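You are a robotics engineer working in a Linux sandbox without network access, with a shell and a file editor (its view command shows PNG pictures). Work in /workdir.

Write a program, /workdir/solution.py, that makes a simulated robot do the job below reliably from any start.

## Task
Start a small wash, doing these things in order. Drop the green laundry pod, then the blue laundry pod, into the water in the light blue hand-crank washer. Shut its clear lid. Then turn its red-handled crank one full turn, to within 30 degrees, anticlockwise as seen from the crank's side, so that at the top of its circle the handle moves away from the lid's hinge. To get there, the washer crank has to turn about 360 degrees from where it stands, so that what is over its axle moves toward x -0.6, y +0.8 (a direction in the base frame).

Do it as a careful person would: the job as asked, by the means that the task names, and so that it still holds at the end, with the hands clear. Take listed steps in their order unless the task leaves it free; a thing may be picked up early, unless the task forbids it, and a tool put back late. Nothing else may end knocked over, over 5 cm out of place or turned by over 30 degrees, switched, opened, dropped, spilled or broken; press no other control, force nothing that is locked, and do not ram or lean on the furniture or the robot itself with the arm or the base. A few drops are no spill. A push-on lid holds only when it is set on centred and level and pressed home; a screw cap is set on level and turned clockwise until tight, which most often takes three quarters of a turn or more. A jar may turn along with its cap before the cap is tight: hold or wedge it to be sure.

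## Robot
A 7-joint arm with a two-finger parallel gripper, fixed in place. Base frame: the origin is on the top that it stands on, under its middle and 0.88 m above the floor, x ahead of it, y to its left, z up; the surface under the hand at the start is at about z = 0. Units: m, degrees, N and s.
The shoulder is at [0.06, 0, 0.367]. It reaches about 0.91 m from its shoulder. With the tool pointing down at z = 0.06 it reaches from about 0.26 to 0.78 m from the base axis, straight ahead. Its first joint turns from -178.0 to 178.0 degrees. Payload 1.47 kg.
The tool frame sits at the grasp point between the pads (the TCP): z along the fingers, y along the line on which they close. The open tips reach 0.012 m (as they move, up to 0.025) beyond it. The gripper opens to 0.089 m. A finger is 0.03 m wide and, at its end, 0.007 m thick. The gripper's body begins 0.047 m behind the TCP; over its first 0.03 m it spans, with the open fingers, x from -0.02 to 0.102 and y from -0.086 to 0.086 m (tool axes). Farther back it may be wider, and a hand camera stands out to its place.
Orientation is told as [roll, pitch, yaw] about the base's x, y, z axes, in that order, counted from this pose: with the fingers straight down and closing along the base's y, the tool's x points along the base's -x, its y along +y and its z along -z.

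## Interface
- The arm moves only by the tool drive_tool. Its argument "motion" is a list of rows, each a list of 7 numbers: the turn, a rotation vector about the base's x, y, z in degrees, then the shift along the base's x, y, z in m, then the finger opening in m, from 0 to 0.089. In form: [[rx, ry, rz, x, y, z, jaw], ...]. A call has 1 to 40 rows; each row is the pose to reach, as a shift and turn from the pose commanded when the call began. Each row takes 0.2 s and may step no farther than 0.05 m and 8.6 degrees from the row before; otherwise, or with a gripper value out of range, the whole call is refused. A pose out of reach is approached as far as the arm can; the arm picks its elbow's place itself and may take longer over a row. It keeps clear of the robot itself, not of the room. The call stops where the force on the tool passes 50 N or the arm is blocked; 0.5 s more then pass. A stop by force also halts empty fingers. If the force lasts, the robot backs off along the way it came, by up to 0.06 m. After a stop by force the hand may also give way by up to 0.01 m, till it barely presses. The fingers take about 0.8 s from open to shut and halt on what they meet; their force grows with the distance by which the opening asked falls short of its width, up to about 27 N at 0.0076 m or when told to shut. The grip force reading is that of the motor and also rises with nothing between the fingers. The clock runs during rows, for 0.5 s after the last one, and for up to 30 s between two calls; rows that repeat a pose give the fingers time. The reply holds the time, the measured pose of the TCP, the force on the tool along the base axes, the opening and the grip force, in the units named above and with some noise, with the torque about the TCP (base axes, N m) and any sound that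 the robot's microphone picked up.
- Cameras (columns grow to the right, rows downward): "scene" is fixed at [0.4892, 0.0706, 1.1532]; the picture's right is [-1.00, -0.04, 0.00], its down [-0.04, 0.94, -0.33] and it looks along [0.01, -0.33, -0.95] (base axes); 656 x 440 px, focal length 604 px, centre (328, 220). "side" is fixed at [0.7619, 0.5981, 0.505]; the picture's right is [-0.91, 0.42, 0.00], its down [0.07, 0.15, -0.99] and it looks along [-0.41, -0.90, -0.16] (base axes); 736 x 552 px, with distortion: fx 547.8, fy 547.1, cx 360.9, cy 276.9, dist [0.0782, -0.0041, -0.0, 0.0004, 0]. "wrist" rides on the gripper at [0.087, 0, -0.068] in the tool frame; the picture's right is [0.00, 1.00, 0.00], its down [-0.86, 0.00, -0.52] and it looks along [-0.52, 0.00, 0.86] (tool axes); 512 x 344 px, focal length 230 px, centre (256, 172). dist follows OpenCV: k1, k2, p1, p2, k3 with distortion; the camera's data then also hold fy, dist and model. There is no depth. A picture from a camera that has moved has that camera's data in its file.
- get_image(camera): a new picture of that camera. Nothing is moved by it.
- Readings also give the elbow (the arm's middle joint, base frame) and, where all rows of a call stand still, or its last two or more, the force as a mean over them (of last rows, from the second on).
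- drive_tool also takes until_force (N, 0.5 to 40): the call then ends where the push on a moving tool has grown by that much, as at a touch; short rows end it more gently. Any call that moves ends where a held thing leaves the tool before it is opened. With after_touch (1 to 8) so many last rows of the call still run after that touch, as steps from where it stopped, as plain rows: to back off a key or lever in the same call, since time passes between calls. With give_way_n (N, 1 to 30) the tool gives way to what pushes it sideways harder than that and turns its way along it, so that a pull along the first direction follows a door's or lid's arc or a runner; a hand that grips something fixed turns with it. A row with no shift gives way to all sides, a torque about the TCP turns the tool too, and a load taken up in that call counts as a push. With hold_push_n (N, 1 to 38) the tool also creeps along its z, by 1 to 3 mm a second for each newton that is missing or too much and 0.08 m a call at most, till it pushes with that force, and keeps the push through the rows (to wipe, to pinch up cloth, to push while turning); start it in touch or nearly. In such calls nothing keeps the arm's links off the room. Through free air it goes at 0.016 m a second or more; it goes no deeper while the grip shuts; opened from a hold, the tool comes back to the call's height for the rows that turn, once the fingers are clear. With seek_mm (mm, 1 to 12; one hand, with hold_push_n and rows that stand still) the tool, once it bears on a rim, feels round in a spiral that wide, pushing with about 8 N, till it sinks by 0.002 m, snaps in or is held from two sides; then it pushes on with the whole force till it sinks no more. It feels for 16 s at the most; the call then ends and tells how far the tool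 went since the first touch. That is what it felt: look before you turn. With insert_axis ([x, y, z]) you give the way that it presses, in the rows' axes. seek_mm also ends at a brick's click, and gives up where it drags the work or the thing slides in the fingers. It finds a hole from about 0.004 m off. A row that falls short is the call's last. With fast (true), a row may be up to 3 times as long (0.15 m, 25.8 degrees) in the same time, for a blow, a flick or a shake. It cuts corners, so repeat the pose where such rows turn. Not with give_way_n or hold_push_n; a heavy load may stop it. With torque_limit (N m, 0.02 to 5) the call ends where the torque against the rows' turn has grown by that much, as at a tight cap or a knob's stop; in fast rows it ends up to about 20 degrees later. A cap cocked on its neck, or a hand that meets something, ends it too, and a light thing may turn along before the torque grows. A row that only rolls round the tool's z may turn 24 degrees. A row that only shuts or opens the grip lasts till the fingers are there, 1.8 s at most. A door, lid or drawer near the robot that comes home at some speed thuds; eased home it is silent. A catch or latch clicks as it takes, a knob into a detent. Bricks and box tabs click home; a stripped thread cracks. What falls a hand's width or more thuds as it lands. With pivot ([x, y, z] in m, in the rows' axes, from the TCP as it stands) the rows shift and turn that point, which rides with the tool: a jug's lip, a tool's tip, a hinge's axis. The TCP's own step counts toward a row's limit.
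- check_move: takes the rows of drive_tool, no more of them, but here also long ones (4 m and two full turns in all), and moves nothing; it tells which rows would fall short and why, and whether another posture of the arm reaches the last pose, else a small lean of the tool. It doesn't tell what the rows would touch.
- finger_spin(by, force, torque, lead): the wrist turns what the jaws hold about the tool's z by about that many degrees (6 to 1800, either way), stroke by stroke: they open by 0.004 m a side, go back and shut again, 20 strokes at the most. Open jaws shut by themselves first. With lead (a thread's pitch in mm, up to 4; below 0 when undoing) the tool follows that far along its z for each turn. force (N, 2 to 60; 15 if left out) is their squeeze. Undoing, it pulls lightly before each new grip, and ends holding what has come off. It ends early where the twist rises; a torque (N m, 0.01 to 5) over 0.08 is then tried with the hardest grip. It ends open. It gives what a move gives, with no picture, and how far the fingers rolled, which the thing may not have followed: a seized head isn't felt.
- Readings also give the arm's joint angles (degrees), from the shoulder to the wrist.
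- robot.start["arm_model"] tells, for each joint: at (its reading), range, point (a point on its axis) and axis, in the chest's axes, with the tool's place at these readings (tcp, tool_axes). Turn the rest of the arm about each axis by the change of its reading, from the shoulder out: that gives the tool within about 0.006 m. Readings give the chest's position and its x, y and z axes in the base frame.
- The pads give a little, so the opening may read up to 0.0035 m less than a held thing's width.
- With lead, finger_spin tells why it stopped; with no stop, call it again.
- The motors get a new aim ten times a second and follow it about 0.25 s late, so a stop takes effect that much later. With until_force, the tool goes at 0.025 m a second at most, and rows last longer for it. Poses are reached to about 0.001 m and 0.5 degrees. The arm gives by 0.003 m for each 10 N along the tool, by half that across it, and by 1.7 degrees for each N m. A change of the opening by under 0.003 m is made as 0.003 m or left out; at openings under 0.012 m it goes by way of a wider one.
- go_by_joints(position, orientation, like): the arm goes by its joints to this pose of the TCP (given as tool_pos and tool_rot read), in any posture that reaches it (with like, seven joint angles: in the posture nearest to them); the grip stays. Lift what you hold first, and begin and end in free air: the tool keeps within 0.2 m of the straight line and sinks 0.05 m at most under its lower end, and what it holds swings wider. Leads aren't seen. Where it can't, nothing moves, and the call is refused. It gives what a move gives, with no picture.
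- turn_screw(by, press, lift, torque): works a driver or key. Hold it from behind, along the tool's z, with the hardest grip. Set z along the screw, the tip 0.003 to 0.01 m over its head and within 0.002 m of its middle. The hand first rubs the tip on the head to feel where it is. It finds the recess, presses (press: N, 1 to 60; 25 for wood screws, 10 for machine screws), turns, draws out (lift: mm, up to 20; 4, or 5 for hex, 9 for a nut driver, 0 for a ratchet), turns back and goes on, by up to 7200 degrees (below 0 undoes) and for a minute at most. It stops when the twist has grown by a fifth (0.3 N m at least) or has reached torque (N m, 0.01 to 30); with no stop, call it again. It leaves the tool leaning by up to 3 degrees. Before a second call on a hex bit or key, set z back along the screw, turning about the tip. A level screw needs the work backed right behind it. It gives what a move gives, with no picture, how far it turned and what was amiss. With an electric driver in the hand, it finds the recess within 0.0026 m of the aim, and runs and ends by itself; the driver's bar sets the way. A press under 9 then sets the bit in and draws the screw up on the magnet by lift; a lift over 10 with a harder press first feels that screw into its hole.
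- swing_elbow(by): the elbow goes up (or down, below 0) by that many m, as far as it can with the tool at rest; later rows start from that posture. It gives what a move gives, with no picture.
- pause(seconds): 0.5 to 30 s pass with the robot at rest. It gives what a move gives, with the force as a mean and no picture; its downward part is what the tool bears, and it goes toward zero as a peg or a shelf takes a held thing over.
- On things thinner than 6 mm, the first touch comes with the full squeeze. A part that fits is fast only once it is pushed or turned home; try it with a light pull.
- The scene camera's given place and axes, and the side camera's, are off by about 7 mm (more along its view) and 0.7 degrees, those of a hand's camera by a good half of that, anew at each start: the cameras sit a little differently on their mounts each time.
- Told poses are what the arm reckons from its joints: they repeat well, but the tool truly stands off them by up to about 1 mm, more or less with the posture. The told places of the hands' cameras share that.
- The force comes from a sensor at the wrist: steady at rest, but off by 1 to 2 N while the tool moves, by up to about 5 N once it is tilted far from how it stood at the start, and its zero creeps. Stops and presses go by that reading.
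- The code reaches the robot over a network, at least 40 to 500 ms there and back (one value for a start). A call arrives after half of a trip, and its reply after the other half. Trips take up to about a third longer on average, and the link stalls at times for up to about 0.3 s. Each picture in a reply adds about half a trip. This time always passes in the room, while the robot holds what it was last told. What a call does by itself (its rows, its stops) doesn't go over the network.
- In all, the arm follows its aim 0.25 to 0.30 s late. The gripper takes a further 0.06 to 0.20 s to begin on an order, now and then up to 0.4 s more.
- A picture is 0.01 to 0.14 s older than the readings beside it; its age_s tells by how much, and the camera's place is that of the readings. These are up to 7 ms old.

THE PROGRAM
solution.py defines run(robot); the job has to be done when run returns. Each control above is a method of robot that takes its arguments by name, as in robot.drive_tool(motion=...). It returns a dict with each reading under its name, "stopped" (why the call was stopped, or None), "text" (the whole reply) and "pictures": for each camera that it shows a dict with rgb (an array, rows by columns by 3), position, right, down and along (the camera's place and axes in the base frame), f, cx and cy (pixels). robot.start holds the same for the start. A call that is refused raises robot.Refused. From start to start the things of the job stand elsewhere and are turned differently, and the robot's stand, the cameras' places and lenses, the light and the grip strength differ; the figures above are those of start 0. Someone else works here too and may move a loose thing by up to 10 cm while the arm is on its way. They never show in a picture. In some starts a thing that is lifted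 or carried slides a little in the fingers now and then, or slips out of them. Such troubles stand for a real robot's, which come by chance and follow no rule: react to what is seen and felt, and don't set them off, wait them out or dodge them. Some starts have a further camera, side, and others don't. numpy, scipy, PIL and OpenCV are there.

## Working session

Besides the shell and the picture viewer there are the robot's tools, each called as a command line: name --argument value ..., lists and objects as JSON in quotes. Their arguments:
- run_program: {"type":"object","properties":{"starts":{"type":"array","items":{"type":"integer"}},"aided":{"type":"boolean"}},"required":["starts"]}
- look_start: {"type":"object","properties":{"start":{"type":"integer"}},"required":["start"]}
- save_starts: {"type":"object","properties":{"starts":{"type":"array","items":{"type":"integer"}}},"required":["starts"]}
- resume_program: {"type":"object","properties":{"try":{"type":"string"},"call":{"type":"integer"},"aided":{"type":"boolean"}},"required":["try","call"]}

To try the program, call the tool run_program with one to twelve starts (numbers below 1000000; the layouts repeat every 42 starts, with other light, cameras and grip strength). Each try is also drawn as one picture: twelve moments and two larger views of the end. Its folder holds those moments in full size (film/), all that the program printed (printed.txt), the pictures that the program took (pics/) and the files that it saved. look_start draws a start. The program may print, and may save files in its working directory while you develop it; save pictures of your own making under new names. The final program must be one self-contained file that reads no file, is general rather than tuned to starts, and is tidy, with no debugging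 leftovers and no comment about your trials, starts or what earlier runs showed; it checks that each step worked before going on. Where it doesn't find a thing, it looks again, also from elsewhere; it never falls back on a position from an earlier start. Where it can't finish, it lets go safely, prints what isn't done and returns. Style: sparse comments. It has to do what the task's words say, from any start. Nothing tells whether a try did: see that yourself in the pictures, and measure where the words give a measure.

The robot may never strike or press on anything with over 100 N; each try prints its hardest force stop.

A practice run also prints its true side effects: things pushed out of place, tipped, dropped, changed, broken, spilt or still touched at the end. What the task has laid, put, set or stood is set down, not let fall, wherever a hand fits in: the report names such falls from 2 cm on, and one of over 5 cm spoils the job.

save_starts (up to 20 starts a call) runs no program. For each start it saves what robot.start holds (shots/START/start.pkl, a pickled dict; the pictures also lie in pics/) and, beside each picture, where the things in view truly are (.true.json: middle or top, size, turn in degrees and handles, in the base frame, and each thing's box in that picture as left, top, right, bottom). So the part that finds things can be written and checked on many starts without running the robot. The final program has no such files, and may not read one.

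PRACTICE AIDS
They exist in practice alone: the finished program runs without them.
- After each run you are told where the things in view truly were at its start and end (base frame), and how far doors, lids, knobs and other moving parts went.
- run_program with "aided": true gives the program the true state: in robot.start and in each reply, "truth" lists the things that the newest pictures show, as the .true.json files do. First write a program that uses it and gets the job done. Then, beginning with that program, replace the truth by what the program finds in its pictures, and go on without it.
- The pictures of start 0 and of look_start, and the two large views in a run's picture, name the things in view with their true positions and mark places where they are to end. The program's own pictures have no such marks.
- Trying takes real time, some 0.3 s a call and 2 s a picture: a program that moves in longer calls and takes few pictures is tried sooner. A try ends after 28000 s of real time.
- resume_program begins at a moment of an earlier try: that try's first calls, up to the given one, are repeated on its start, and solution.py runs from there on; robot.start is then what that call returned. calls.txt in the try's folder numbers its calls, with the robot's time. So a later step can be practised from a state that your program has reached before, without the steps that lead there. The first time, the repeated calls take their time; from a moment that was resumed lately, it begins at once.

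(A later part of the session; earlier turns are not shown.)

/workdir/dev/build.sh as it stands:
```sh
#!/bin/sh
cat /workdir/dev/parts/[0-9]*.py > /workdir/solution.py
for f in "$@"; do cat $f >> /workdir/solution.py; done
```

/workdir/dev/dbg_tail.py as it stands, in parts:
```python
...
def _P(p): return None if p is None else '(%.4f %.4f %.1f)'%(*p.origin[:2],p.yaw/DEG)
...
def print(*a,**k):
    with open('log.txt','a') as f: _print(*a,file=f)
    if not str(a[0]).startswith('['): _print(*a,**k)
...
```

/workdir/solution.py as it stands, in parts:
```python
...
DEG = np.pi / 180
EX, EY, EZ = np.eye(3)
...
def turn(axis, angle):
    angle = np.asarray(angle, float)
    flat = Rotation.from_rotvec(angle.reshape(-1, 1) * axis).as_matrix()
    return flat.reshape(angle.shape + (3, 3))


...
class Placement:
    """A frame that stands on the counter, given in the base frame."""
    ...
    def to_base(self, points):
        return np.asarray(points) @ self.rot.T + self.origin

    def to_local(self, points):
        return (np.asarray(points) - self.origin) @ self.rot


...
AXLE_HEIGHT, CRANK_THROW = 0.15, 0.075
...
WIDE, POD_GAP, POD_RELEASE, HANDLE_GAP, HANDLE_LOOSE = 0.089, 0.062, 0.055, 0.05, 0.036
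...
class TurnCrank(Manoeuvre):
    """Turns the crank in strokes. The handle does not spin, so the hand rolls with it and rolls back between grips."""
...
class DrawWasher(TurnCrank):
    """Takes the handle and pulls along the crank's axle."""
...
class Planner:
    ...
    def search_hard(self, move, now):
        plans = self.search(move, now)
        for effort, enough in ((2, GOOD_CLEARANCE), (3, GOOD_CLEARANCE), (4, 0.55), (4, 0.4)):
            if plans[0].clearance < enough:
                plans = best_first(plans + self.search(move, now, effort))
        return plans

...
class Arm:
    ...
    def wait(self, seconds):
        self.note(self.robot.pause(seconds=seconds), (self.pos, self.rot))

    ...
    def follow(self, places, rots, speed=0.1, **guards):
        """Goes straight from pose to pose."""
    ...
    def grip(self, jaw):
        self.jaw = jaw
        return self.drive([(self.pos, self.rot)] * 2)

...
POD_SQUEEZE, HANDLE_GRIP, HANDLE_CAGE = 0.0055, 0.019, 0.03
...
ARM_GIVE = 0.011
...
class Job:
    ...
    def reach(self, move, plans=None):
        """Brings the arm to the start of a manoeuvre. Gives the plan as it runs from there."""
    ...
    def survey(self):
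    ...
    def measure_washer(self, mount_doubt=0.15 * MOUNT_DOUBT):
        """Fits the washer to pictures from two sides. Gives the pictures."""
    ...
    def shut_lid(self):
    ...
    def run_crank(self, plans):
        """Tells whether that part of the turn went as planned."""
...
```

run_program --starts '[1102,1144,1186,1228,1270,1312,1097]'

```text
start 1102: the program ran to its end; ended at 447 s after 236 calls; force stops 0; side effects: crank washer was pushed out of place; something was spilt; picture: runs/066_start1102/film.png
truly, at the start (base frame, m): laundry pod middle [0.362, -0.062, 0.009], turned 49.0 degrees; hand-crank washer middle [0.647, 0.014, 0.109], turned -94.0 degrees; laundry pod middle [0.239, -0.071, 0.009], turned -40.0 degrees; hand-crank washer lid middle [0.728, 0.011, 0.333], turned to 74.7 degrees (shut 0.0, open 100.0); washer crank middle [0.627, -0.146, 0.201], turned to -0.0 degrees (shut 0.0, open 360.0); floor cleaner bottle middle [0.09, -0.309, 0.709], turned 172.0 degrees
truly, at the end (base frame, m): laundry pod middle [0.463, -0.01, 0.102], turned -163.0 degrees; hand-crank washer middle [0.539, -0.021, 0.109], turned -100.0 degrees; laundry pod middle [0.495, 0.046, 0.102], turned -156.0 degrees; hand-crank washer lid middle [0.53, -0.016, 0.218], turned to -0.0 degrees (shut 0.0, open 100.0); washer crank middle [0.503, -0.177, 0.201], turned to 358.9 degrees (shut 0.0, open 360.0); dryer sheet box middle [0.722, -0.305, 0.635], turned -179.0 degrees; colour sheet box middle [0.722, -0.37, 0.635], turned -178.0 degrees
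truly, parts that move: hand-crank washer lid turns from 0 (shut) to 100 (open) degrees: 74.7 at the start, -0 to 74.7 on the way, -0 at the end; washer crank turns from 0 (shut) to 360 (open) degrees: -0 at the start, -0 to 358.9 on the way, 358.9 at the end; detergent dispenser pump slides from 0 (shut) to 14 (open) mm: -0 at the start, -0 to -0 on the way, -0 at the end; top centre laundry drawer slides from 0 (shut) to 420 (open) mm: 0 at the start, 0 to 0 on the way, 0 at the end; middle centre laundry drawer slides from 0 (shut) to 420 (open) mm: 0 at the start, 0 to 0 on the way, 0 at the end; spin dryer power switch turns from 0 (shut) to 12 (open) degrees: -0 at the start, -0 to -0 on the way, -0 at the end; spin dryer lid turns from 0 (shut) to 100 (open) degrees: -0 at the start, -0 to -0 on the way, -0 at the end
Done: drop in the green pod
Done: drop in the blue pod
Done: shut the lid
Done: turn the crank

start 1144: the program ran to its end; ended at 437 s after 200 calls; force stops 2, the hardest at 52 N; side effects: spilled 13 ml or g; crank washer was pushed out of place; something was spilt; picture: runs/066_start1144/film.png
truly, at the start (base frame, m): laundry pod middle [0.362, -0.062, 0.009], turned 49.0 degrees; hand-crank washer middle [0.647, 0.014, 0.109], turned -94.0 degrees; laundry pod middle [0.239, -0.071, 0.009], turned -40.0 degrees; hand-crank washer lid middle [0.728, 0.011, 0.333], turned to 74.7 degrees (shut 0.0, open 100.0); washer crank middle [0.627, -0.146, 0.201], turned to -0.0 degrees (shut 0.0, open 360.0); floor cleaner bottle middle [0.09, -0.309, 0.709], turned 172.0 degrees
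truly, at the end (base frame, m): laundry pod middle [0.524, 0.058, 0.102], turned 84.0 degrees; hand-crank washer middle [0.559, 0.046, 0.109], turned -80.0 degrees; laundry pod middle [0.584, 0.112, 0.102], turned 66.0 degrees; hand-crank washer lid middle [0.549, 0.047, 0.218], turned to -0.0 degrees (shut 0.0, open 100.0); washer crank middle [0.581, -0.113, 0.201], turned to 357.4 degrees (shut 0.0, open 360.0); dryer sheet box middle [0.722, -0.305, 0.635], turned -179.0 degrees; colour sheet box middle [0.722, -0.37, 0.635], turned -178.0 degrees
truly, parts that move: hand-crank washer lid turns from 0 (shut) to 100 (open) degrees: 74.7 at the start, -0 to 74.7 on the way, -0 at the end; washer crank turns from 0 (shut) to 360 (open) degrees: -0 at the start, -1.1 to 357.4 on the way, 357.4 at the end; detergent dispenser pump slides from 0 (shut) to 14 (open) mm: -0 at the start, -0 to -0 on the way, -0 at the end; spin dryer power switch turns from 0 (shut) to 12 (open) degrees: -0 at the start, -0 to -0 on the way, -0 at the end
Done: drop in the green pod
Done: drop in the blue pod
Done: shut the lid
Done: turn the crank

start 1186: the program ran to its end; ended at 429 s after 212 calls; force stops 0; side effects: none; picture: runs/066_start1186/film.png
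truly, at the start (base frame, m): laundry pod middle [0.362, -0.062, 0.009], turned 49.0 degrees; hand-crank washer middle [0.647, 0.014, 0.109], turned -94.0 degrees; laundry pod middle [0.239, -0.071, 0.009], turned -40.0 degrees; hand-crank washer lid middle [0.728, 0.011, 0.333], turned to 74.7 degrees (shut 0.0, open 100.0); washer crank middle [0.627, -0.146, 0.201], turned to -0.0 degrees (shut 0.0, open 360.0)
truly, at the end (base frame, m): laundry pod middle [0.688, 0.032, 0.102], turned 80.0 degrees; hand-crank washer middle [0.644, -0.014, 0.109], turned -93.0 degrees; laundry pod middle [0.569, 0.02, 0.102], turned 124.0 degrees; hand-crank washer lid middle [0.634, -0.011, 0.218], turned to -0.0 degrees (shut 0.0, open 100.0); washer crank middle [0.631, -0.174, 0.201], turned to 355.4 degrees (shut 0.0, open 360.0); dryer sheet box middle [0.722, -0.305, 0.635], turned -179.0 degrees; colour sheet box middle [0.722, -0.37, 0.635], turned -178.0 degrees; salt block middle [0.864, -0.313, 0.62], turned -177.0 degrees
truly, parts that move: hand-crank washer lid turns from 0 (shut) to 100 (open) degrees: 74.7 at the start, -0 to 74.7 on the way, -0 at the end; washer crank turns from 0 (shut) to 360 (open) degrees: -0 at the start, -0.1 to 355.4 on the way, 355.4 at the end; detergent dispenser pump slides from 0 (shut) to 14 (open) mm: -0 at the start, -0 to -0 on the way, -0 at the end; top centre laundry drawer slides from 0 (shut) to 420 (open) mm: 0 at the start, 0 to 0 on the way, 0 at the end; middle centre laundry drawer slides from 0 (shut) to 420 (open) mm: 0 at the start, 0 to 0 on the way, 0 at the end; spin dryer lid turns from 0 (shut) to 100 (open) degrees: -0 at the start, -0 to -0 on the way, -0 at the end; spin dryer power switch turns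 from 0 (shut) to 12 (open) degrees: -0 at the start, -0 to -0 on the way, -0 at the end; spin dryer drum turns from 0 (shut) to 360 (open) degrees: -0 at the start, -0 to -0 on the way, -0 at the end
Done: drop in the green pod
Done: drop in the blue pod
Done: shut the lid
Done: turn the crank

start 1228: the program ran to its end; ended at 519 s after 259 calls; force stops 0; side effects: none; picture: runs/066_start1228/film.png
truly, at the start (base frame, m): laundry pod middle [0.362, -0.062, 0.009], turned 49.0 degrees; hand-crank washer middle [0.647, 0.014, 0.109], turned -94.0 degrees; laundry pod middle [0.239, -0.071, 0.009], turned -40.0 degrees; hand-crank washer lid middle [0.728, 0.011, 0.333], turned to 74.7 degrees (shut 0.0, open 100.0); washer crank middle [0.627, -0.146, 0.201], turned to -0.0 degrees (shut 0.0, open 360.0); dryer sheet box middle [0.722, -0.305, 0.635], turned -179.0 degrees; colour sheet box middle [0.722, -0.37, 0.635], turned -178.0 degrees; floor cleaner bottle middle [0.09, -0.309, 0.709], turned 172.0 degrees; colour sheet box middle [0.722, -0.436, 0.635], turned 178.0 degrees
truly, at the end (base frame, m): laundry pod middle [0.705, 0.004, 0.102], turned -57.0 degrees; hand-crank washer middle [0.645, -0.011, 0.109], turned -93.0 degrees; laundry pod middle [0.662, 0.032, 0.102], turned -87.0 degrees; hand-crank washer lid middle [0.635, -0.008, 0.218], turned to -0.0 degrees (shut 0.0, open 100.0); washer crank middle [0.629, -0.171, 0.201], turned to 356.5 degrees (shut 0.0, open 360.0); dryer sheet box middle [0.722, -0.305, 0.635], turned -179.0 degrees; colour sheet box middle [0.722, -0.37, 0.635], turned -178.0 degrees; salt block middle [0.864, -0.313, 0.62], turned -177.0 degrees
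truly, parts that move: hand-crank washer lid turns from 0 (shut) to 100 (open) degrees: 74.7 at the start, -0 to 74.7 on the way, -0 at the end; washer crank turns from 0 (shut) to 360 (open) degrees: -0 at the start, -0.3 to 356.5 on the way, 356.5 at the end; top centre laundry drawer slides from 0 (shut) to 420 (open) mm: 0 at the start, 0 to 0 on the way, 0 at the end; middle centre laundry drawer slides from 0 (shut) to 420 (open) mm: 0 at the start, 0 to 0 on the way, 0 at the end; spin dryer power switch turns from 0 (shut) to 12 (open) degrees: -0 at the start, -0 to -0 on the way, -0 at the end; detergent dispenser pump slides from 0 (shut) to 14 (open) mm: -0 at the start, -0 to -0 on the way, -0 at the end; spin dryer drum turns from 0 (shut) to 360 (open) degrees: -0 at the start, -0 to -0 on the way, -0 at the end; spin dryer lid turns from 0 (shut) to 100 (open) degrees: -0 at the start, -0 to -0 on the way, -0 at the end
Done: drop in the green pod
The blue pod slipped from the fingers.
Done: drop in the blue pod
Done: shut the lid
Done: turn the crank

start 1270: the program ran to its end; ended at 520 s after 230 calls; force stops 0; side effects: none; picture: runs/066_start1270/film.png
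truly, at the start (base frame, m): laundry pod middle [0.362, -0.062, 0.009], turned 49.0 degrees; hand-crank washer middle [0.647, 0.014, 0.109], turned -94.0 degrees; laundry pod middle [0.239, -0.071, 0.009], turned -40.0 degrees; hand-crank washer lid middle [0.728, 0.011, 0.333], turned to 74.7 degrees (shut 0.0, open 100.0); washer crank middle [0.627, -0.146, 0.201], turned to -0.0 degrees (shut 0.0, open 360.0)
truly, at the end (base frame, m): laundry pod middle [0.682, -0.066, 0.103], turned 147.0 degrees; hand-crank washer middle [0.644, -0.015, 0.109], turned -94.0 degrees; laundry pod middle [0.637, 0.056, 0.103], turned 91.0 degrees; hand-crank washer lid middle [0.634, -0.012, 0.218], turned to -0.0 degrees (shut 0.0, open 100.0); washer crank middle [0.627, -0.175, 0.201], turned to 356.7 degrees (shut 0.0, open 360.0); dryer sheet box middle [0.722, -0.305, 0.635], turned -179.0 degrees; colour sheet box middle [0.722, -0.37, 0.635], turned -178.0 degrees; salt block middle [0.864, -0.313, 0.62], turned -177.0 degrees
truly, parts that move: hand-crank washer lid turns from 0 (shut) to 100 (open) degrees: 74.7 at the start, -0 to 74.7 on the way, -0 at the end; washer crank turns from 0 (shut) to 360 (open) degrees: -0 at the start, -0.7 to 356.7 on the way, 356.7 at the end; detergent dispenser pump slides from 0 (shut) to 14 (open) mm: -0 at the start, -0 to -0 on the way, -0 at the end; spin dryer lid turns from 0 (shut) to 100 (open) degrees: -0 at the start, -0 to -0 on the way, -0 at the end; spin dryer power switch turns from 0 (shut) to 12 (open) degrees: -0 at the start, -0 to -0 on the way, -0 at the end; spin dryer drum turns from 0 (shut) to 360 (open) degrees: -0 at the start, -0 to -0 on the way, -0 at the end
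Done: drop in the green pod
Done: drop in the blue pod
Done: shut the lid
Done: turn the crank

start 1312: the program ran to its end; ended at 458 s after 219 calls; force stops 0; side effects: none; picture: runs/066_start1312/film.png
truly, at the start (base frame, m): laundry pod middle [0.362, -0.062, 0.009], turned 49.0 degrees; hand-crank washer middle [0.647, 0.014, 0.109], turned -94.0 degrees; laundry pod middle [0.239, -0.071, 0.009], turned -40.0 degrees; hand-crank washer lid middle [0.728, 0.011, 0.333], turned to 74.7 degrees (shut 0.0, open 100.0); washer crank middle [0.627, -0.146, 0.201], turned to -0.0 degrees (shut 0.0, open 360.0); floor cleaner bottle middle [0.09, -0.309, 0.709], turned 172.0 degrees; floor cleaner bottle middle [0.091, -0.382, 0.709], turned 175.0 degrees; drain cleaner bottle middle [-0.004, -0.309, 0.699], turned 179.0 degrees
truly, at the end (base frame, m): laundry pod middle [0.57, 0.001, 0.103], turned -106.0 degrees; hand-crank washer middle [0.645, -0.009, 0.109], turned -93.0 degrees; laundry pod middle [0.648, -0.049, 0.103], turned 156.0 degrees; hand-crank washer lid middle [0.635, -0.006, 0.218], turned to -0.0 degrees (shut 0.0, open 100.0); washer crank middle [0.634, -0.169, 0.201], turned to 353.2 degrees (shut 0.0, open 360.0); dryer sheet box middle [0.722, -0.305, 0.635], turned -179.0 degrees; colour sheet box middle [0.722, -0.37, 0.635], turned -178.0 degrees
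truly, parts that move: hand-crank washer lid turns from 0 (shut) to 100 (open) degrees: 74.7 at the start, -0 to 74.7 on the way, -0 at the end; washer crank turns from 0 (shut) to 360 (open) degrees: -0 at the start, -0.2 to 353.2 on the way, 353.2 at the end; detergent dispenser pump slides from 0 (shut) to 14 (open) mm: -0 at the start, -0 to -0 on the way, -0 at the end; top centre laundry drawer slides from 0 (shut) to 420 (open) mm: 0 at the start, 0 to 0 on the way, 0 at the end; middle centre laundry drawer slides from 0 (shut) to 420 (open) mm: 0 at the start, 0 to 0 on the way, 0 at the end; right laundry drawer slides from 0 (shut) to 420 (open) mm: 0 at the start, 0 to 0 on the way, 0 at the end; spin dryer lid turns from 0 (shut) to 100 (open) degrees: -0 at the start, -0 to -0 on the way, -0 at the end; spin dryer power switch turns from 0 (shut) to 12 (open) degrees: -0 at the start, -0 to -0 on the way, -0 at the end
Done: drop in the green pod
Done: drop in the blue pod
Done: shut the lid
Done: turn the crank

start 1097: the program ran to its end; ended at 499 s after 225 calls; force stops 0; side effects: none; picture: runs/066_start1097/film.png
truly, at the start (base frame, m): laundry pod middle [0.215, 0.044, 0.009], turned -152.0 degrees; hand-crank washer middle [0.661, 0.006, 0.109], turned -84.0 degrees; laundry pod middle [0.275, -0.212, 0.009], turned 101.0 degrees; hand-crank washer lid middle [0.74, 0.017, 0.333], turned to 74.7 degrees (shut 0.0, open 100.0); washer crank middle [0.668, -0.155, 0.201], turned to -0.0 degrees (shut 0.0, open 360.0)
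truly, at the end (base frame, m): laundry pod middle [0.651, -0.076, 0.103], turned 18.0 degrees; hand-crank washer middle [0.663, -0.016, 0.109], turned -83.0 degrees; laundry pod middle [0.585, -0.018, 0.103], turned 156.0 degrees; hand-crank washer lid middle [0.653, -0.015, 0.218], turned to -0.0 degrees (shut 0.0, open 100.0); washer crank middle [0.678, -0.176, 0.201], turned to 354.6 degrees (shut 0.0, open 360.0); dryer sheet box middle [0.722, -0.305, 0.635], turned -179.0 degrees; colour sheet box middle [0.722, -0.37, 0.635], turned -178.0 degrees; salt block middle [0.864, -0.313, 0.62], turned -177.0 degrees
truly, parts that move: hand-crank washer lid turns from 0 (shut) to 100 (open) degrees: 74.7 at the start, -0 to 74.7 on the way, -0 at the end; washer crank turns from 0 (shut) to 360 (open) degrees: -0 at the start, -0 to 354.6 on the way, 354.6 at the end; top centre laundry drawer slides from 0 (shut) to 420 (open) mm: 0 at the start, 0 to 0 on the way, 0 at the end; detergent dispenser pump slides from 0 (shut) to 14 (open) mm: -0 at the start, -0 to -0 on the way, -0 at the end; right laundry drawer slides from 0 (shut) to 420 (open) mm: 0 at the start, 0 to 0 on the way, 0 at the end; spin dryer lid turns from 0 (shut) to 100 (open) degrees: -0 at the start, -0 to -0 on the way, -0 at the end; spin dryer power switch turns from 0 (shut) to 12 (open) degrees: -0 at the start, -0 to -0 on the way, -0 at the end; spin dryer drum turns from 0 (shut) to 360 (open) degrees: -0 at the start, -0 to -0 on the way, -0 at the end
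Done: drop in the green pod
Done: drop in the blue pod
Done: shut the lid
Done: turn the crank
```

```bash
cd /workdir; for s in 1102 1144; do echo == $s; grep -v ODD runs/066_start$s/log.txt | cut -c1-200 | sed -n '/Done: shut/,$p' | grep -v "  go None" | head -42; done; for s in 1186 1228 1270 1312; do echo == $s; grep -A3 "DrawWasher" runs/066_start$s/log.txt | cut -c1-200 | head -4; done
```

```text
== 1102
Done: shut the lid
[ 156  24] reach LookAtWasher 1.72 [36,17,-33,92,-9,71,69] 
[ 156  24]   fit 1 (0.6427 -0.0016 266.0) c 0.2 [3 0 0] [0.05 0.   0.  ] False 
[ 156  25]   fit 1 (0.5366 0.0094 258.2) c 6.2 [53 18  7] [0.98 1.   0.88] True 
[ 164  25] reach LookAtWasher 1.72 [12,20,-23,80,8,96,-155] 
[ 164  25]   fit 1 (0.5354 0.0094 258.2) c 6.3 [55 18  0] [0.89 1.   0.  ] True 
[ 164  26]   fit 2 (0.5360 0.0095 258.5) c 7.0 [109  36   7] [0.94 1.   0.88] True [ 0.9  0.6  4.9 -0.2 -0.1 -0. ]
[ 172  27] reach DrawWasher 1.31 [-13,3,5,118,-25,65,-76] 7-7
[ 178  27]   grip 0.0235 19.4 F [0.1, -0.2, 0.1] crank 7
[ 180  27]    ! stopped in row 4: the force on the tool changed by as much as was asked; the commanded pose now lies on the row's line, as far along as the tool got [] F [0.1, -7.9, -0.3] pos [0.4837,
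[ 192  28] reach LookAtWasher 1.72 [-1,-15,4,125,-13,61,51] 
[ 192  28]   fit 1 (0.5313 -0.0170 259.3) c 9.7 [62 18  0] [0.91 1.   0.  ] True 
[ 199  29] reach LookAtWasher 1.72 [-19,4,9,100,1,81,-152] 
[ 199  29]   fit 1 (0.5318 -0.0171 259.2) c 9.8 [50 18  0] [0.93 1.   0.  ] True 
[ 199  30]   fit 2 (0.5316 -0.0170 259.5) c 10.3 [112  36   0] [0.92 1.   0.  ] True [ 0.8  0.5  5.  -0.2 -0.1 -0. ]
[ 215  37] reach GuideCrank 0.92 [-3,-19,-34,150,41,28,25] 10-100
[ 232  38]    tool refused [-10,46,-42,161,119,153,-54] dev 34
[ 237  38]    tool None [-4,33,-34,160,129,151,-56] dev 5
[ 241  38]    tool None [-3,17,-31,154,105,124,-48] dev 8
[ 245  38]    tool None [-2,2,-28,149,82,97,-41] dev 4
[ 250  38] reach LookAtWasher 1.72 [-2,-21,-10,130,0,58,-7] 
[ 250  39]   fit 1 (0.5312 -0.0174 260.7) c 92.9 [61 18  0] [0.97 1.   0.  ] True 
[ 255  39] reach LookAtWasher 1.72 [-3,4,6,100,-14,83,143] 
[ 255  39]   fit 1 (0.5312 -0.0165 260.5) c 93.2 [61  9  1] [0.94 1.   1.  ] True 
[ 255  40]   fit 2 (0.5313 -0.0170 260.5) c 94.2 [120  27   1] [0.94 0.96 1.  ] True [ 0.5  0.5  4.8 -0.2 -0.1 -0. ]
[ 271  47] reach GuideCrank 0.99 [-17,75,-36,34,27,134,69] 94-184
[ 292  47] reach LookAtWasher 1.57 [12,-13,-23,119,-2,66,64] 
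[ 292  48]   fit 1 (0.5318 -0.0203 258.9) c 184.2 [50 14  9] [0.75 0.93 0.69] True 
[ 297  48] reach LookAtWasher 1.49 [4,-12,-19,113,3,74,155] 
[ 297  49]   fit 1 (0.5283 -0.0188 259.5) c 185.8 [56 18  5] [0.78 1.   0.62] True 
[ 297  49]   fit 2 (0.5309 -0.0180 259.7) c 183.5 [100  32  21] [0.72 0.94 0.95] True [ 0.5  0.6  5.2 -0.2 -0.1 -0. ]
[ 313  55] reach GuideCrank 1.18 [10,12,-39,144,102,24,-24] 184-304
[ 322  55]    ! stopped in row 3: the force on the tool changed by as much as was asked; the commanded pose now lies on the row's line, as far along as the tool got [] F [0.2, 0.0, -0.2] pos [0.528, -
[ 337  55] reach LookAtWasher 1.72 [37,-6,-39,111,-12,72,70] 
[ 337  56]   fit 1 (0.5318 -0.0168 258.7) c 215.0 [59 16  8] [0.94 1.   1.  ] True 
[ 341  56] reach LookAtWasher 1.31 [-14,27,0,65,4,104,153] 
[ 341  56]   fit 1 (0.5316 -0.0179 259.5) c 212.9 [69 18  9] [0.96 1.   1.  ] True 
[ 341  57]   fit 2 (0.5314 -0.0173 259.1) c 214.0 [128  34  17] [0.94 0.97 1.  ] True [ 0.9  0.4  5.2 -0.2 -0.1 -0. ]
[ 360  65] reach GuideCrank 1.11 [19,29,-54,123,61,48,24] 214-274
[ 382  66] reach LookAtWasher 1.72 [19,-14,-17,123,-19,64,64] 
[ 382  66]   fit 1 (0.5312 -0.0174 259.3) c 278.5 [60 10  0] [0.94 0.83 0.  ] True 
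[ 385  67] reach LookAtWasher 1.72 [8,2,-18,103,-1,80,152] 
== 1144
Done: shut the lid
[ 172  21] reach LookAtWasher 1.72 [6,-10,-12,125,2,43,-15] 
[ 172  21]   fit 1 (0.6376 0.0165 265.7) c -0.2 [60 18  0] [0.83 1.   0.  ] True 
[ 180  22] reach LookAtWasher 1.72 [10,16,-3,88,-16,77,116] 
[ 180  22]   fit 1 (0.6378 0.0167 265.8) c -0.0 [54  7  1] [0.9  0.88 1.  ] True 
[ 180  23]   fit 2 (0.6377 0.0165 265.6) c -0.4 [114  25   1] [0.86 0.96 1.  ] True [-2.  -1.1 -0.2 -0.1 -0.2  0. ]
[ 185  23] reach DrawWasher 1.31 [-2,18,-4,100,-23,60,101] -0--0
[ 192  23]   grip 0.0241 18.2 F [-0.4, 0.0, 0.7] crank -0
[ 204  24] reach LookAtWasher 1.72 [0,10,8,98,-25,70,90] 
[ 204  25]   fit 1 (0.6340 -0.0123 265.6) c -1.7 [48 11  0] [0.84 1.   0.  ] True 
[ 213  25] reach LookAtWasher 1.72 [-17,26,17,71,-10,86,-142] 
[ 213  26]   fit 1 (0.6341 -0.0117 266.0) c -0.8 [47 18  0] [0.92 1.   0.  ] True 
[ 213  26]   fit 2 (0.6341 -0.0121 265.7) c -1.5 [96 29  0] [0.89 1.   0.  ] True [-2.1 -1.   0.  -0.1 -0.2 -0. ]
[ 228  35] reach GuideCrank 0.78 [-10,16,-6,104,-14,50,-92] -1-89
[ 243  35]    ! stopped in row 11: the force on the tool passed its limit at 52 N (the readings are from after the stop); the commanded pose is now the measured one [] F [0.1, -0.2, 0.3] pos [0.5302, 
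[ 252  36]    ! the force on the tool passed its limit at 50 N (the readings are from after the stop); the commanded pose is now the measured one [] F [-0.6, -0.2, 0.4] pos [0.44, -0.1467, 0.1235]
[ 252  36]    go the force on the tool passed its limit at 50 N (the readings are from after the stop); the commanded pose is now the measured one [7,19,-27,162,-14,-26,-64] dev 14 room 1.48
[ 252  36]   travel the force on the tool passed its limit at 50 N (the readings are from after the stop); the commanded pose is now the measured one
[ 257  36] reach LookAtWasher 1.72 [-2,-15,-6,134,2,34,-6] 
[ 257  37]   fit 1 (0.6387 -0.0217 265.8) c 58.5 [2 0 0] [0.03 0.   0.  ] False 
[ 257  38]   fit 1 (0.6387 -0.0217 265.8) c 58.5 [2 0 0] [0.03 0.   0.  ] False 
[ 257  38]   fit 1 (0.5504 0.0466 280.8) c 54.7 [51  5  6] [0.85 0.42 0.67] False 
[ 264  39] reach LookAtWasher 1.72 [17,16,-15,89,-13,75,120] 
[ 264  39]   fit 1 (0.6422 -0.0208 250.1) c 63.8 [2 3 0] [0.03 0.5  0.  ] False 
[ 264  40]   fit 1 (0.5507 0.0467 282.5) c 74.5 [52 14  2] [0.85 0.88 0.2 ] True 
[ 271  40] reach LookAtWasher 1.72 [11,-10,-12,119,-1,59,-13] 
[ 271  41]   fit 1 (0.5496 0.0471 283.8) c 68.1 [62 11  0] [0.91 0.61 0.  ] False 
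[ 271  41]   fit 1 (0.5496 0.0471 283.8) c 68.1 [62 12  0] [0.91 0.67 0.  ] True 
[ 271  42]   fit 2 (0.5500 0.0468 281.5) c 93.1 [115  35   5] [0.9  1.   0.56] True [-1.8 -1.1  0.2 -0.1 -0.2 -0. ]
[ 291  53] reach TurnCrank 0.90 [1,42,-37,84,31,93,40] 93-213
[ 298  53]   grip 0.0241 17.9 F [2.3, 0.7, 1.8] crank 93
[ 306  53]   grip 0.0241 17.2 F [3.1, 2.1, 2.9] crank 123
[ 314  53]   grip 0.0241 18.1 F [0.5, 0.3, 0.4] crank 153
[ 323  53]   grip 0.0234 17.5 F [-0.5, 0.0, 0.3] crank 183
[ 336  54] reach LookAtWasher 1.72 [22,-3,-21,110,-4,67,31] 
[ 336  55]   fit 1 (0.5495 0.0467 279.0) c 218.3 [62 18  7] [0.94 1.   1.  ] True 
[ 341  55] reach LookAtWasher 1.72 [6,32,-17,62,8,104,127] 
[ 341  56]   fit 1 (0.5496 0.0447 279.3) c 217.7 [49 18 11] [0.77 1.   0.85] True 
[ 341  56]   fit 2 (0.5493 0.0462 279.1) c 218.3 [108  36  20] [0.83 1.   1.  ] True [-1.4 -1.   0.3 -0.1 -0.2 -0. ]
[ 359  62] reach GuideCrank 1.17 [10,35,-46,119,89,62,-19] 218-308
[ 381  64]    tool None [-8,72,-46,98,125,151,-36] dev 21
[ 386  64]    tool None [0,52,-43,103,121,140,-24] dev 1
== 1186
[ 159  22] reach DrawWasher 1.28 [-14,6,2,122,-27,33,105] 1-1
[ 166  22]   grip 0.0232 18.8 F [-0.5, 0.4, 0.2] crank 1
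[ 174  22]    go None [-17,4,21,107,-20,60,65] dev 9 self 2.23
[ 176  22]    go None [-17,4,21,107,-20,60,65] dev 7 self 2.23
== 1228
[ 189  27] reach DrawWasher 1.33 [-9,25,6,90,-28,71,100] -0--0
[ 196  27]   grip 0.0241 16.8 F [0.0, -0.3, 0.3] crank -0
[ 206  27] reach LookAtWasher 1.72 [11,18,-8,85,-14,78,96] 
[ 206  28]   fit 1 (0.6357 -0.0081 266.5) c -0.6 [54  6  0] [0.92 0.86 0.  ] False 
== 1270
[ 196  24] reach DrawWasher 1.28 [-5,17,-3,102,-21,57,-82] -0--0
[ 204  24]   grip 0.0238 15.8 F [1.9, -1.9, 1.8] crank -0
[ 217  24] reach LookAtWasher 1.72 [1,9,1,98,-15,66,40] 
[ 217  24]   fit 1 (0.6349 -0.0120 265.8) c -0.2 [59 18  0] [0.91 1.   0.  ] True 
== 1312
[ 159  22] reach DrawWasher 1.37 [-4,7,-6,118,-24,39,103] 0-0
[ 166  22]   grip 0.0232 16.9 F [-0.3, 0.4, 0.1] crank 0
[ 169  22]    ! stopped in row 4: the force on the tool changed by as much as was asked; the commanded pose now lies on the row's line, as far along as the tool got [] F [0.2, -4.5, -0.3] pos [0.622, 
[ 178  22]    go None [-5,-3,10,116,-17,54,68] dev 7 self 2.23
```

```bash
cd /workdir/dev; grep -v ODD ../runs/066_start1102/log.txt | cut -c1-260 | sed -n '/Done: drop in the blue/,/Done: shut/p'; cat > e18.py <<'E'


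def run(robot):
    job=Job(robot);job.survey();w,a=job.world,job.arm
    def state():
        robot.get_image(camera='scene');a.wait(0.5)
        return [(t['centre'][:2],t.get('yaw')) for t in a.reply['truth'] if t['name']=='hand-crank washer']
    home=w.washer
    for k in range(3):
        left=0.042-home.to_local(w.washer.origin)[0]
        if left<0.004: break
        plans=job.planner.search_hard(DrawWasher(w.washer,w.crank,left+ARM_GIVE),a.q)
        job.run_crank(plans);w.washer=Placement(*w.washer.to_base(left*EX)[:2],w.washer.yaw);w.washer_doubt=.01
        job.measure_washer();print('pulled',_P(w.washer))
    job.shut_lid();job.measure_washer();print('shut',_P(w.washer))
    W=w.washer;ax=W.rot[:,0];c=W.to_base(AXLE_HEIGHT*EZ)
    a.grip(HANDLE_GAP);m=TurnCrank(W,w.crank,w.crank+30*DEG);plan=job.reach(m)
    a.follow(plan.pos[:4],plan.rot[:4],until_force=8);a.grip(HANDLE_GRIP)
    p0,r0=a.pos,a.rot;t0=a.reply['t'];op=a.opening
    for i in range(55):
        R=turn(ax,np.array([15,30,15,0]*2)*DEG)
        st=a.follow([c+r@(p0-c) for r in R],[r@r0 for r in R],until_force=20)
        if st or abs(a.opening-op)>.003: break
    print('loaded for %.0f'%(a.reply['t']-t0),st and st[:40],op,a.opening,state())
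    a.grip(HANDLE_GAP)
E
./build.sh dbg_tail.py e18.py
```

```text
Done: drop in the blue pod
[ 112  18]    go None [16,-2,-25,120,11,53,-52] dev 6 self 2.23
[ 113  18]    go None [16,-3,-25,115,8,53,-32] dev 7 self 2.23
[ 114  18]    go None [16,-3,-25,115,8,53,-32] dev 7 self 2.23
[ 114  18] reach LookAtWasher 1.72 [9,-3,-18,114,9,53,-33] 
[ 114  18]   fit 1 (0.6387 0.0162 266.0) c 0.1 [58 18  0] [0.98 1.   0.  ] True 
[ 119  19] reach LookAtWasher 1.60 [21,9,-12,100,-21,68,109] 
[ 119  19]   fit 1 (0.6388 0.0162 265.8) c -0.3 [55  4  0] [0.92 1.   0.  ] False 
[ 124  20] reach Look 1.72 [16,-3,-10,61,-9,94,28] 
[ 127  21]    go None [19,-6,-24,100,2,64,-14] dev 7 self 2.23
[ 128  21] reach LookAtWasher 1.39 [18,-7,-28,120,8,50,-35] 
[ 128  21]   fit 1 (0.6389 0.0162 266.0) c 0.2 [56 18  0] [0.98 1.   0.  ] True 
[ 128  22]   fit 2 (0.6388 0.0162 266.1) c 0.2 [114  36   0] [0.98 1.   0.  ] True [ 0.6  0.4  4.6 -0.2 -0.1 -0. ]
[ 132  22] reach TipLid 1.30 [20,2,-25,104,27,33,-21] 
[ 138  22]    ! None ['heard: click'] F [-0.1, -0.2, 0.1] pos [0.6296, 0.0051, 0.4291]
[ 146  23] reach PushLid 1.44 [32,12,-23,105,-4,67,-22] 
[ 151  23]    ! stopped in row 3: the force on the tool changed by as much as was asked; the commanded pose now lies on the row's line, as far along as the tool got [] F [-0.2, -0.1, 1.0] pos [0.5625, 0.0649, 0.25]
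Done: shut the lid
```

run_program --starts '[10,52,94,178,220]' --aided true

```text
start 10: the program ran to its end; ended at 450 s after 144 calls; force stops 1, the hardest at 50 N; side effects: crank washer was pushed out of place; picture: runs/067_start10/film.png
truly, at the start (base frame, m): laundry pod middle [0.362, -0.062, 0.009], turned 49.0 degrees; hand-crank washer middle [0.647, 0.014, 0.109], turned -94.0 degrees; laundry pod middle [0.239, -0.071, 0.009], turned -40.0 degrees; hand-crank washer lid middle [0.728, 0.011, 0.333], turned to 74.7 degrees (shut 0.0, open 100.0); washer crank middle [0.627, -0.146, 0.201], turned to -0.0 degrees (shut 0.0, open 360.0)
truly, at the end (base frame, m): laundry pod middle [0.356, -0.062, 0.009], turned 53.0 degrees; hand-crank washer middle [0.51, -0.032, 0.109], turned -107.0 degrees; laundry pod middle [0.239, -0.071, 0.009], turned -40.0 degrees; hand-crank washer lid middle [0.501, -0.026, 0.218], turned to -0.0 degrees (shut 0.0, open 100.0); washer crank middle [0.454, -0.182, 0.201], turned to 1.3 degrees (shut 0.0, open 360.0); detergent dispenser pump middle [0.21, -0.342, 0.22], slid to -0.0 (shut 0.0, open 0.014); detergent dispenser middle [0.21, -0.359, 0.097], turned -180.0 degrees
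truly, parts that move: hand-crank washer lid turns from 0 (shut) to 100 (open) degrees: 74.7 at the start, -0 to 74.7 on the way, -0 at the end; washer crank turns from 0 (shut) to 360 (open) degrees: -0 at the start, -7.4 to 1.3 on the way, 1.3 at the end; detergent dispenser pump slides from 0 (shut) to 14 (open) mm: -0 at the start, -0 to -0 on the way, -0 at the end
pulled (0.6325 -0.0161 266.6)
pulled (0.6317 -0.0260 267.0)
shut (0.5021 -0.0267 253.4)
loaded for 195 stopped in row 14: the arm was blocked ( 0.023 0.023 [([0.51, -0.032], -107.0)]

start 52: the program crashed; ended at 136 s after 67 calls; force stops 0; side effects: none; picture: runs/067_start52/film.png
truly, at the start (base frame, m): laundry pod middle [0.362, -0.062, 0.009], turned 49.0 degrees; hand-crank washer middle [0.647, 0.014, 0.109], turned -94.0 degrees; laundry pod middle [0.239, -0.071, 0.009], turned -40.0 degrees; hand-crank washer lid middle [0.728, 0.011, 0.333], turned to 74.7 degrees (shut 0.0, open 100.0); washer crank middle [0.627, -0.146, 0.201], turned to -0.0 degrees (shut 0.0, open 360.0); floor cleaner bottle middle [0.09, -0.309, 0.709], turned 172.0 degrees; dryer sheet box middle [0.722, -0.305, 0.635], turned -179.0 degrees; colour sheet box middle [0.722, -0.37, 0.635], turned -178.0 degrees
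truly, at the end (base frame, m): laundry pod middle [0.362, -0.062, 0.009], turned 49.0 degrees; hand-crank washer middle [0.642, -0.028, 0.109], turned -93.0 degrees; laundry pod middle [0.239, -0.071, 0.009], turned -40.0 degrees; hand-crank washer lid middle [0.632, -0.025, 0.218], turned to -0.0 degrees (shut 0.0, open 100.0); washer crank middle [0.625, -0.188, 0.201], turned to 0.9 degrees (shut 0.0, open 360.0); dryer sheet box middle [0.722, -0.305, 0.635], turned -179.0 degrees; colour sheet box middle [0.722, -0.37, 0.635], turned -178.0 degrees; salt block middle [0.864, -0.313, 0.62], turned -177.0 degrees
truly, parts that move: hand-crank washer lid turns from 0 (shut) to 100 (open) degrees: 74.7 at the start, -0 to 74.7 on the way, -0 at the end; washer crank turns from 0 (shut) to 360 (open) degrees: -0 at the start, -0 to 1 on the way, 0.9 at the end; top centre laundry drawer slides from 0 (shut) to 420 (open) mm: 0 at the start, 0 to 0 on the way, 0 at the end
pulled (0.6331 -0.0211 266.8)
pulled (0.6329 -0.0258 267.4)
Traceback (most recent call last):
  File "solution.py", line 1927, in run
    job.shut_lid();job.measure_washer();print('shut',_P(w.washer))
    ~~~~~~~~~~~~^^
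  File "solution.py", line 1748, in shut_lid
    raise Trouble('the lid did not come down')
<run_path>.Trouble: the lid did not come down

start 94: the program ran to its end; ended at 632 s after 141 calls; force stops 0; side effects: none; picture: runs/067_start94/film.png
truly, at the start (base frame, m): laundry pod middle [0.362, -0.062, 0.009], turned 49.0 degrees; hand-crank washer middle [0.647, 0.014, 0.109], turned -94.0 degrees; laundry pod middle [0.239, -0.071, 0.009], turned -40.0 degrees; hand-crank washer lid middle [0.728, 0.011, 0.333], turned to 74.7 degrees (shut 0.0, open 100.0); washer crank middle [0.627, -0.146, 0.201], turned to -0.0 degrees (shut 0.0, open 360.0); floor cleaner bottle middle [0.09, -0.309, 0.709], turned 172.0 degrees; floor cleaner bottle middle [0.091, -0.382, 0.709], turned 175.0 degrees; drain cleaner bottle middle [-0.004, -0.309, 0.699], turned 179.0 degrees; drain cleaner bottle middle [-0.004, -0.38, 0.699], turned -178.0 degrees; toilet cleaner bottle middle [-0.096, -0.312, 0.692], turned 171.0 degrees; toilet cleaner bottle middle [-0.092, -0.375, 0.692], turned -180.0 degrees; toilet cleaner bottle cap middle [-0.092, -0.375, 0.787], turned -180.0 degrees; bulb box middle [0.431, -0.32, 0.995], turned -173.0 degrees; limescale remover bottle middle [-0.188, -0.311, 0.704], turned 178.0 degrees; detergent dispenser pump middle [0.21, -0.342, 0.22], slid to -0.0 (shut 0.0, open 0.014)
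truly, at the end (base frame, m): laundry pod middle [0.362, -0.062, 0.009], turned 49.0 degrees; hand-crank washer middle [0.643, -0.026, 0.109], turned -93.0 degrees; laundry pod middle [0.239, -0.071, 0.009], turned -40.0 degrees; hand-crank washer lid middle [0.633, -0.024, 0.218], turned to -0.0 degrees (shut 0.0, open 100.0); washer crank middle [0.626, -0.186, 0.201], turned to 0.0 degrees (shut 0.0, open 360.0); drip tub middle [0.915, -0.3, 0.014], turned 0.0 degrees; top centre laundry drawer middle [0.522, -0.106, -0.15], slid to 0.0 (shut 0.0, open 0.42); dryer sheet box middle [0.722, -0.305, 0.635], turned -179.0 degrees; detergent dispenser pump middle [0.21, -0.342, 0.22], slid to -0.0 (shut 0.0, open 0.014); colour sheet box middle [0.722, -0.37, 0.635], turned -178.0 degrees
truly, parts that move: hand-crank washer lid turns from 0 (shut) to 100 (open) degrees: 74.7 at the start, -0 to 74.7 on the way, -0 at the end; washer crank turns from 0 (shut) to 360 (open) degrees: -0 at the start, -1 to 1.4 on the way, 0 at the end; detergent dispenser pump slides from 0 (shut) to 14 (open) mm: -0 at the start, -0 to -0 on the way, -0 at the end; top centre laundry drawer slides from 0 (shut) to 420 (open) mm: 0 at the start, 0 to 0 on the way, 0 at the end; spin dryer lid turns from 0 (shut) to 100 (open) degrees: -0 at the start, -0 to -0 on the way, -0 at the end
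pulled (0.6350 -0.0154 267.1)
pulled (0.6334 -0.0249 267.5)
shut (0.6336 -0.0247 267.2)
loaded for 439 None 0.0238 0.0238 [([0.643, -0.026], -93.0)]

start 178: the program crashed; ended at 153 s after 72 calls; force stops 1, the hardest at 50 N; side effects: crank washer was pushed out of place; something was spilt; picture: runs/067_start178/film.png
truly, at the start (base frame, m): laundry pod middle [0.362, -0.062, 0.009], turned 49.0 degrees; hand-crank washer middle [0.647, 0.014, 0.109], turned -94.0 degrees; laundry pod middle [0.239, -0.071, 0.009], turned -40.0 degrees; hand-crank washer lid middle [0.728, 0.011, 0.333], turned to 74.7 degrees (shut 0.0, open 100.0); washer crank middle [0.627, -0.146, 0.201], turned to -0.0 degrees (shut 0.0, open 360.0)
truly, at the end (base frame, m): laundry pod middle [0.362, -0.062, 0.009], turned 49.0 degrees; hand-crank washer middle [0.524, -0.033, 0.109], turned -106.0 degrees; laundry pod middle [0.239, -0.071, 0.009], turned -40.0 degrees; hand-crank washer lid middle [0.515, -0.028, 0.218], turned to -0.0 degrees (shut 0.0, open 100.0); washer crank middle [0.471, -0.185, 0.201], turned to -1.0 degrees (shut 0.0, open 360.0); dryer sheet box middle [0.722, -0.305, 0.635], turned -179.0 degrees
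truly, parts that move: hand-crank washer lid turns from 0 (shut) to 100 (open) degrees: 74.7 at the start, -0 to 74.7 on the way, -0 at the end; washer crank turns from 0 (shut) to 360 (open) degrees: -0 at the start, -1 to 2.6 on the way, -1 at the end; detergent dispenser pump slides from 0 (shut) to 14 (open) mm: -0 at the start, -0 to -0 on the way, -0 at the end; top centre laundry drawer slides from 0 (shut) to 420 (open) mm: 0 at the start, 0 to 0 on the way, 0 at the end
pulled (0.6352 -0.0186 267.1)
pulled (0.6351 -0.0285 267.6)
Traceback (most recent call last):
  File "solution.py", line 1927, in run
    job.shut_lid();job.measure_washer();print('shut',_P(w.washer))
    ~~~~~~~~~~~~^^
  File "solution.py", line 1748, in shut_lid
    raise Trouble('the lid did not come down')
<run_path>.Trouble: the lid did not come down

start 220: the program ran to its end; ended at 611 s after 143 calls; force stops 0; side effects: none; picture: runs/067_start220/film.png
truly, at the start (base frame, m): laundry pod middle [0.362, -0.062, 0.009], turned 49.0 degrees; hand-crank washer middle [0.647, 0.014, 0.109], turned -94.0 degrees; laundry pod middle [0.239, -0.071, 0.009], turned -40.0 degrees; hand-crank washer lid middle [0.728, 0.011, 0.333], turned to 74.7 degrees (shut 0.0, open 100.0); washer crank middle [0.627, -0.146, 0.201], turned to -0.0 degrees (shut 0.0, open 360.0); floor cleaner bottle middle [0.09, -0.309, 0.709], turned 172.0 degrees; dryer sheet box middle [0.722, -0.305, 0.635], turned -179.0 degrees; floor cleaner bottle middle [0.091, -0.382, 0.709], turned 175.0 degrees; colour sheet box middle [0.722, -0.37, 0.635], turned -178.0 degrees
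truly, at the end (base frame, m): laundry pod middle [0.362, -0.062, 0.009], turned 49.0 degrees; hand-crank washer middle [0.643, -0.027, 0.109], turned -92.0 degrees; laundry pod middle [0.239, -0.071, 0.009], turned -40.0 degrees; hand-crank washer lid middle [0.633, -0.024, 0.218], turned to -0.0 degrees (shut 0.0, open 100.0); washer crank middle [0.627, -0.187, 0.201], turned to -0.9 degrees (shut 0.0, open 360.0); drip tub middle [0.915, -0.3, 0.014], turned 0.0 degrees; top centre laundry drawer middle [0.522, -0.106, -0.15], slid to 0.0 (shut 0.0, open 0.42); dryer sheet box middle [0.722, -0.305, 0.635], turned -179.0 degrees; detergent dispenser pump middle [0.21, -0.342, 0.22], slid to -0.0 (shut 0.0, open 0.014); colour sheet box middle [0.722, -0.37, 0.635], turned -178.0 degrees
truly, parts that move: hand-crank washer lid turns from 0 (shut) to 100 (open) degrees: 74.7 at the start, -0 to 74.7 on the way, -0 at the end; washer crank turns from 0 (shut) to 360 (open) degrees: -0 at the start, -1.7 to 0.2 on the way, -0.9 at the end; detergent dispenser pump slides from 0 (shut) to 14 (open) mm: -0 at the start, -0 to -0 on the way, -0 at the end; top centre laundry drawer slides from 0 (shut) to 420 (open) mm: 0 at the start, 0 to 0 on the way, 0 at the end
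pulled (0.6344 -0.0111 266.8)
pulled (0.6336 -0.0231 267.6)
shut (0.6338 -0.0235 267.5)
loaded for 431 None 0.0236 0.0236 [([0.643, -0.027], -92.0)]
```

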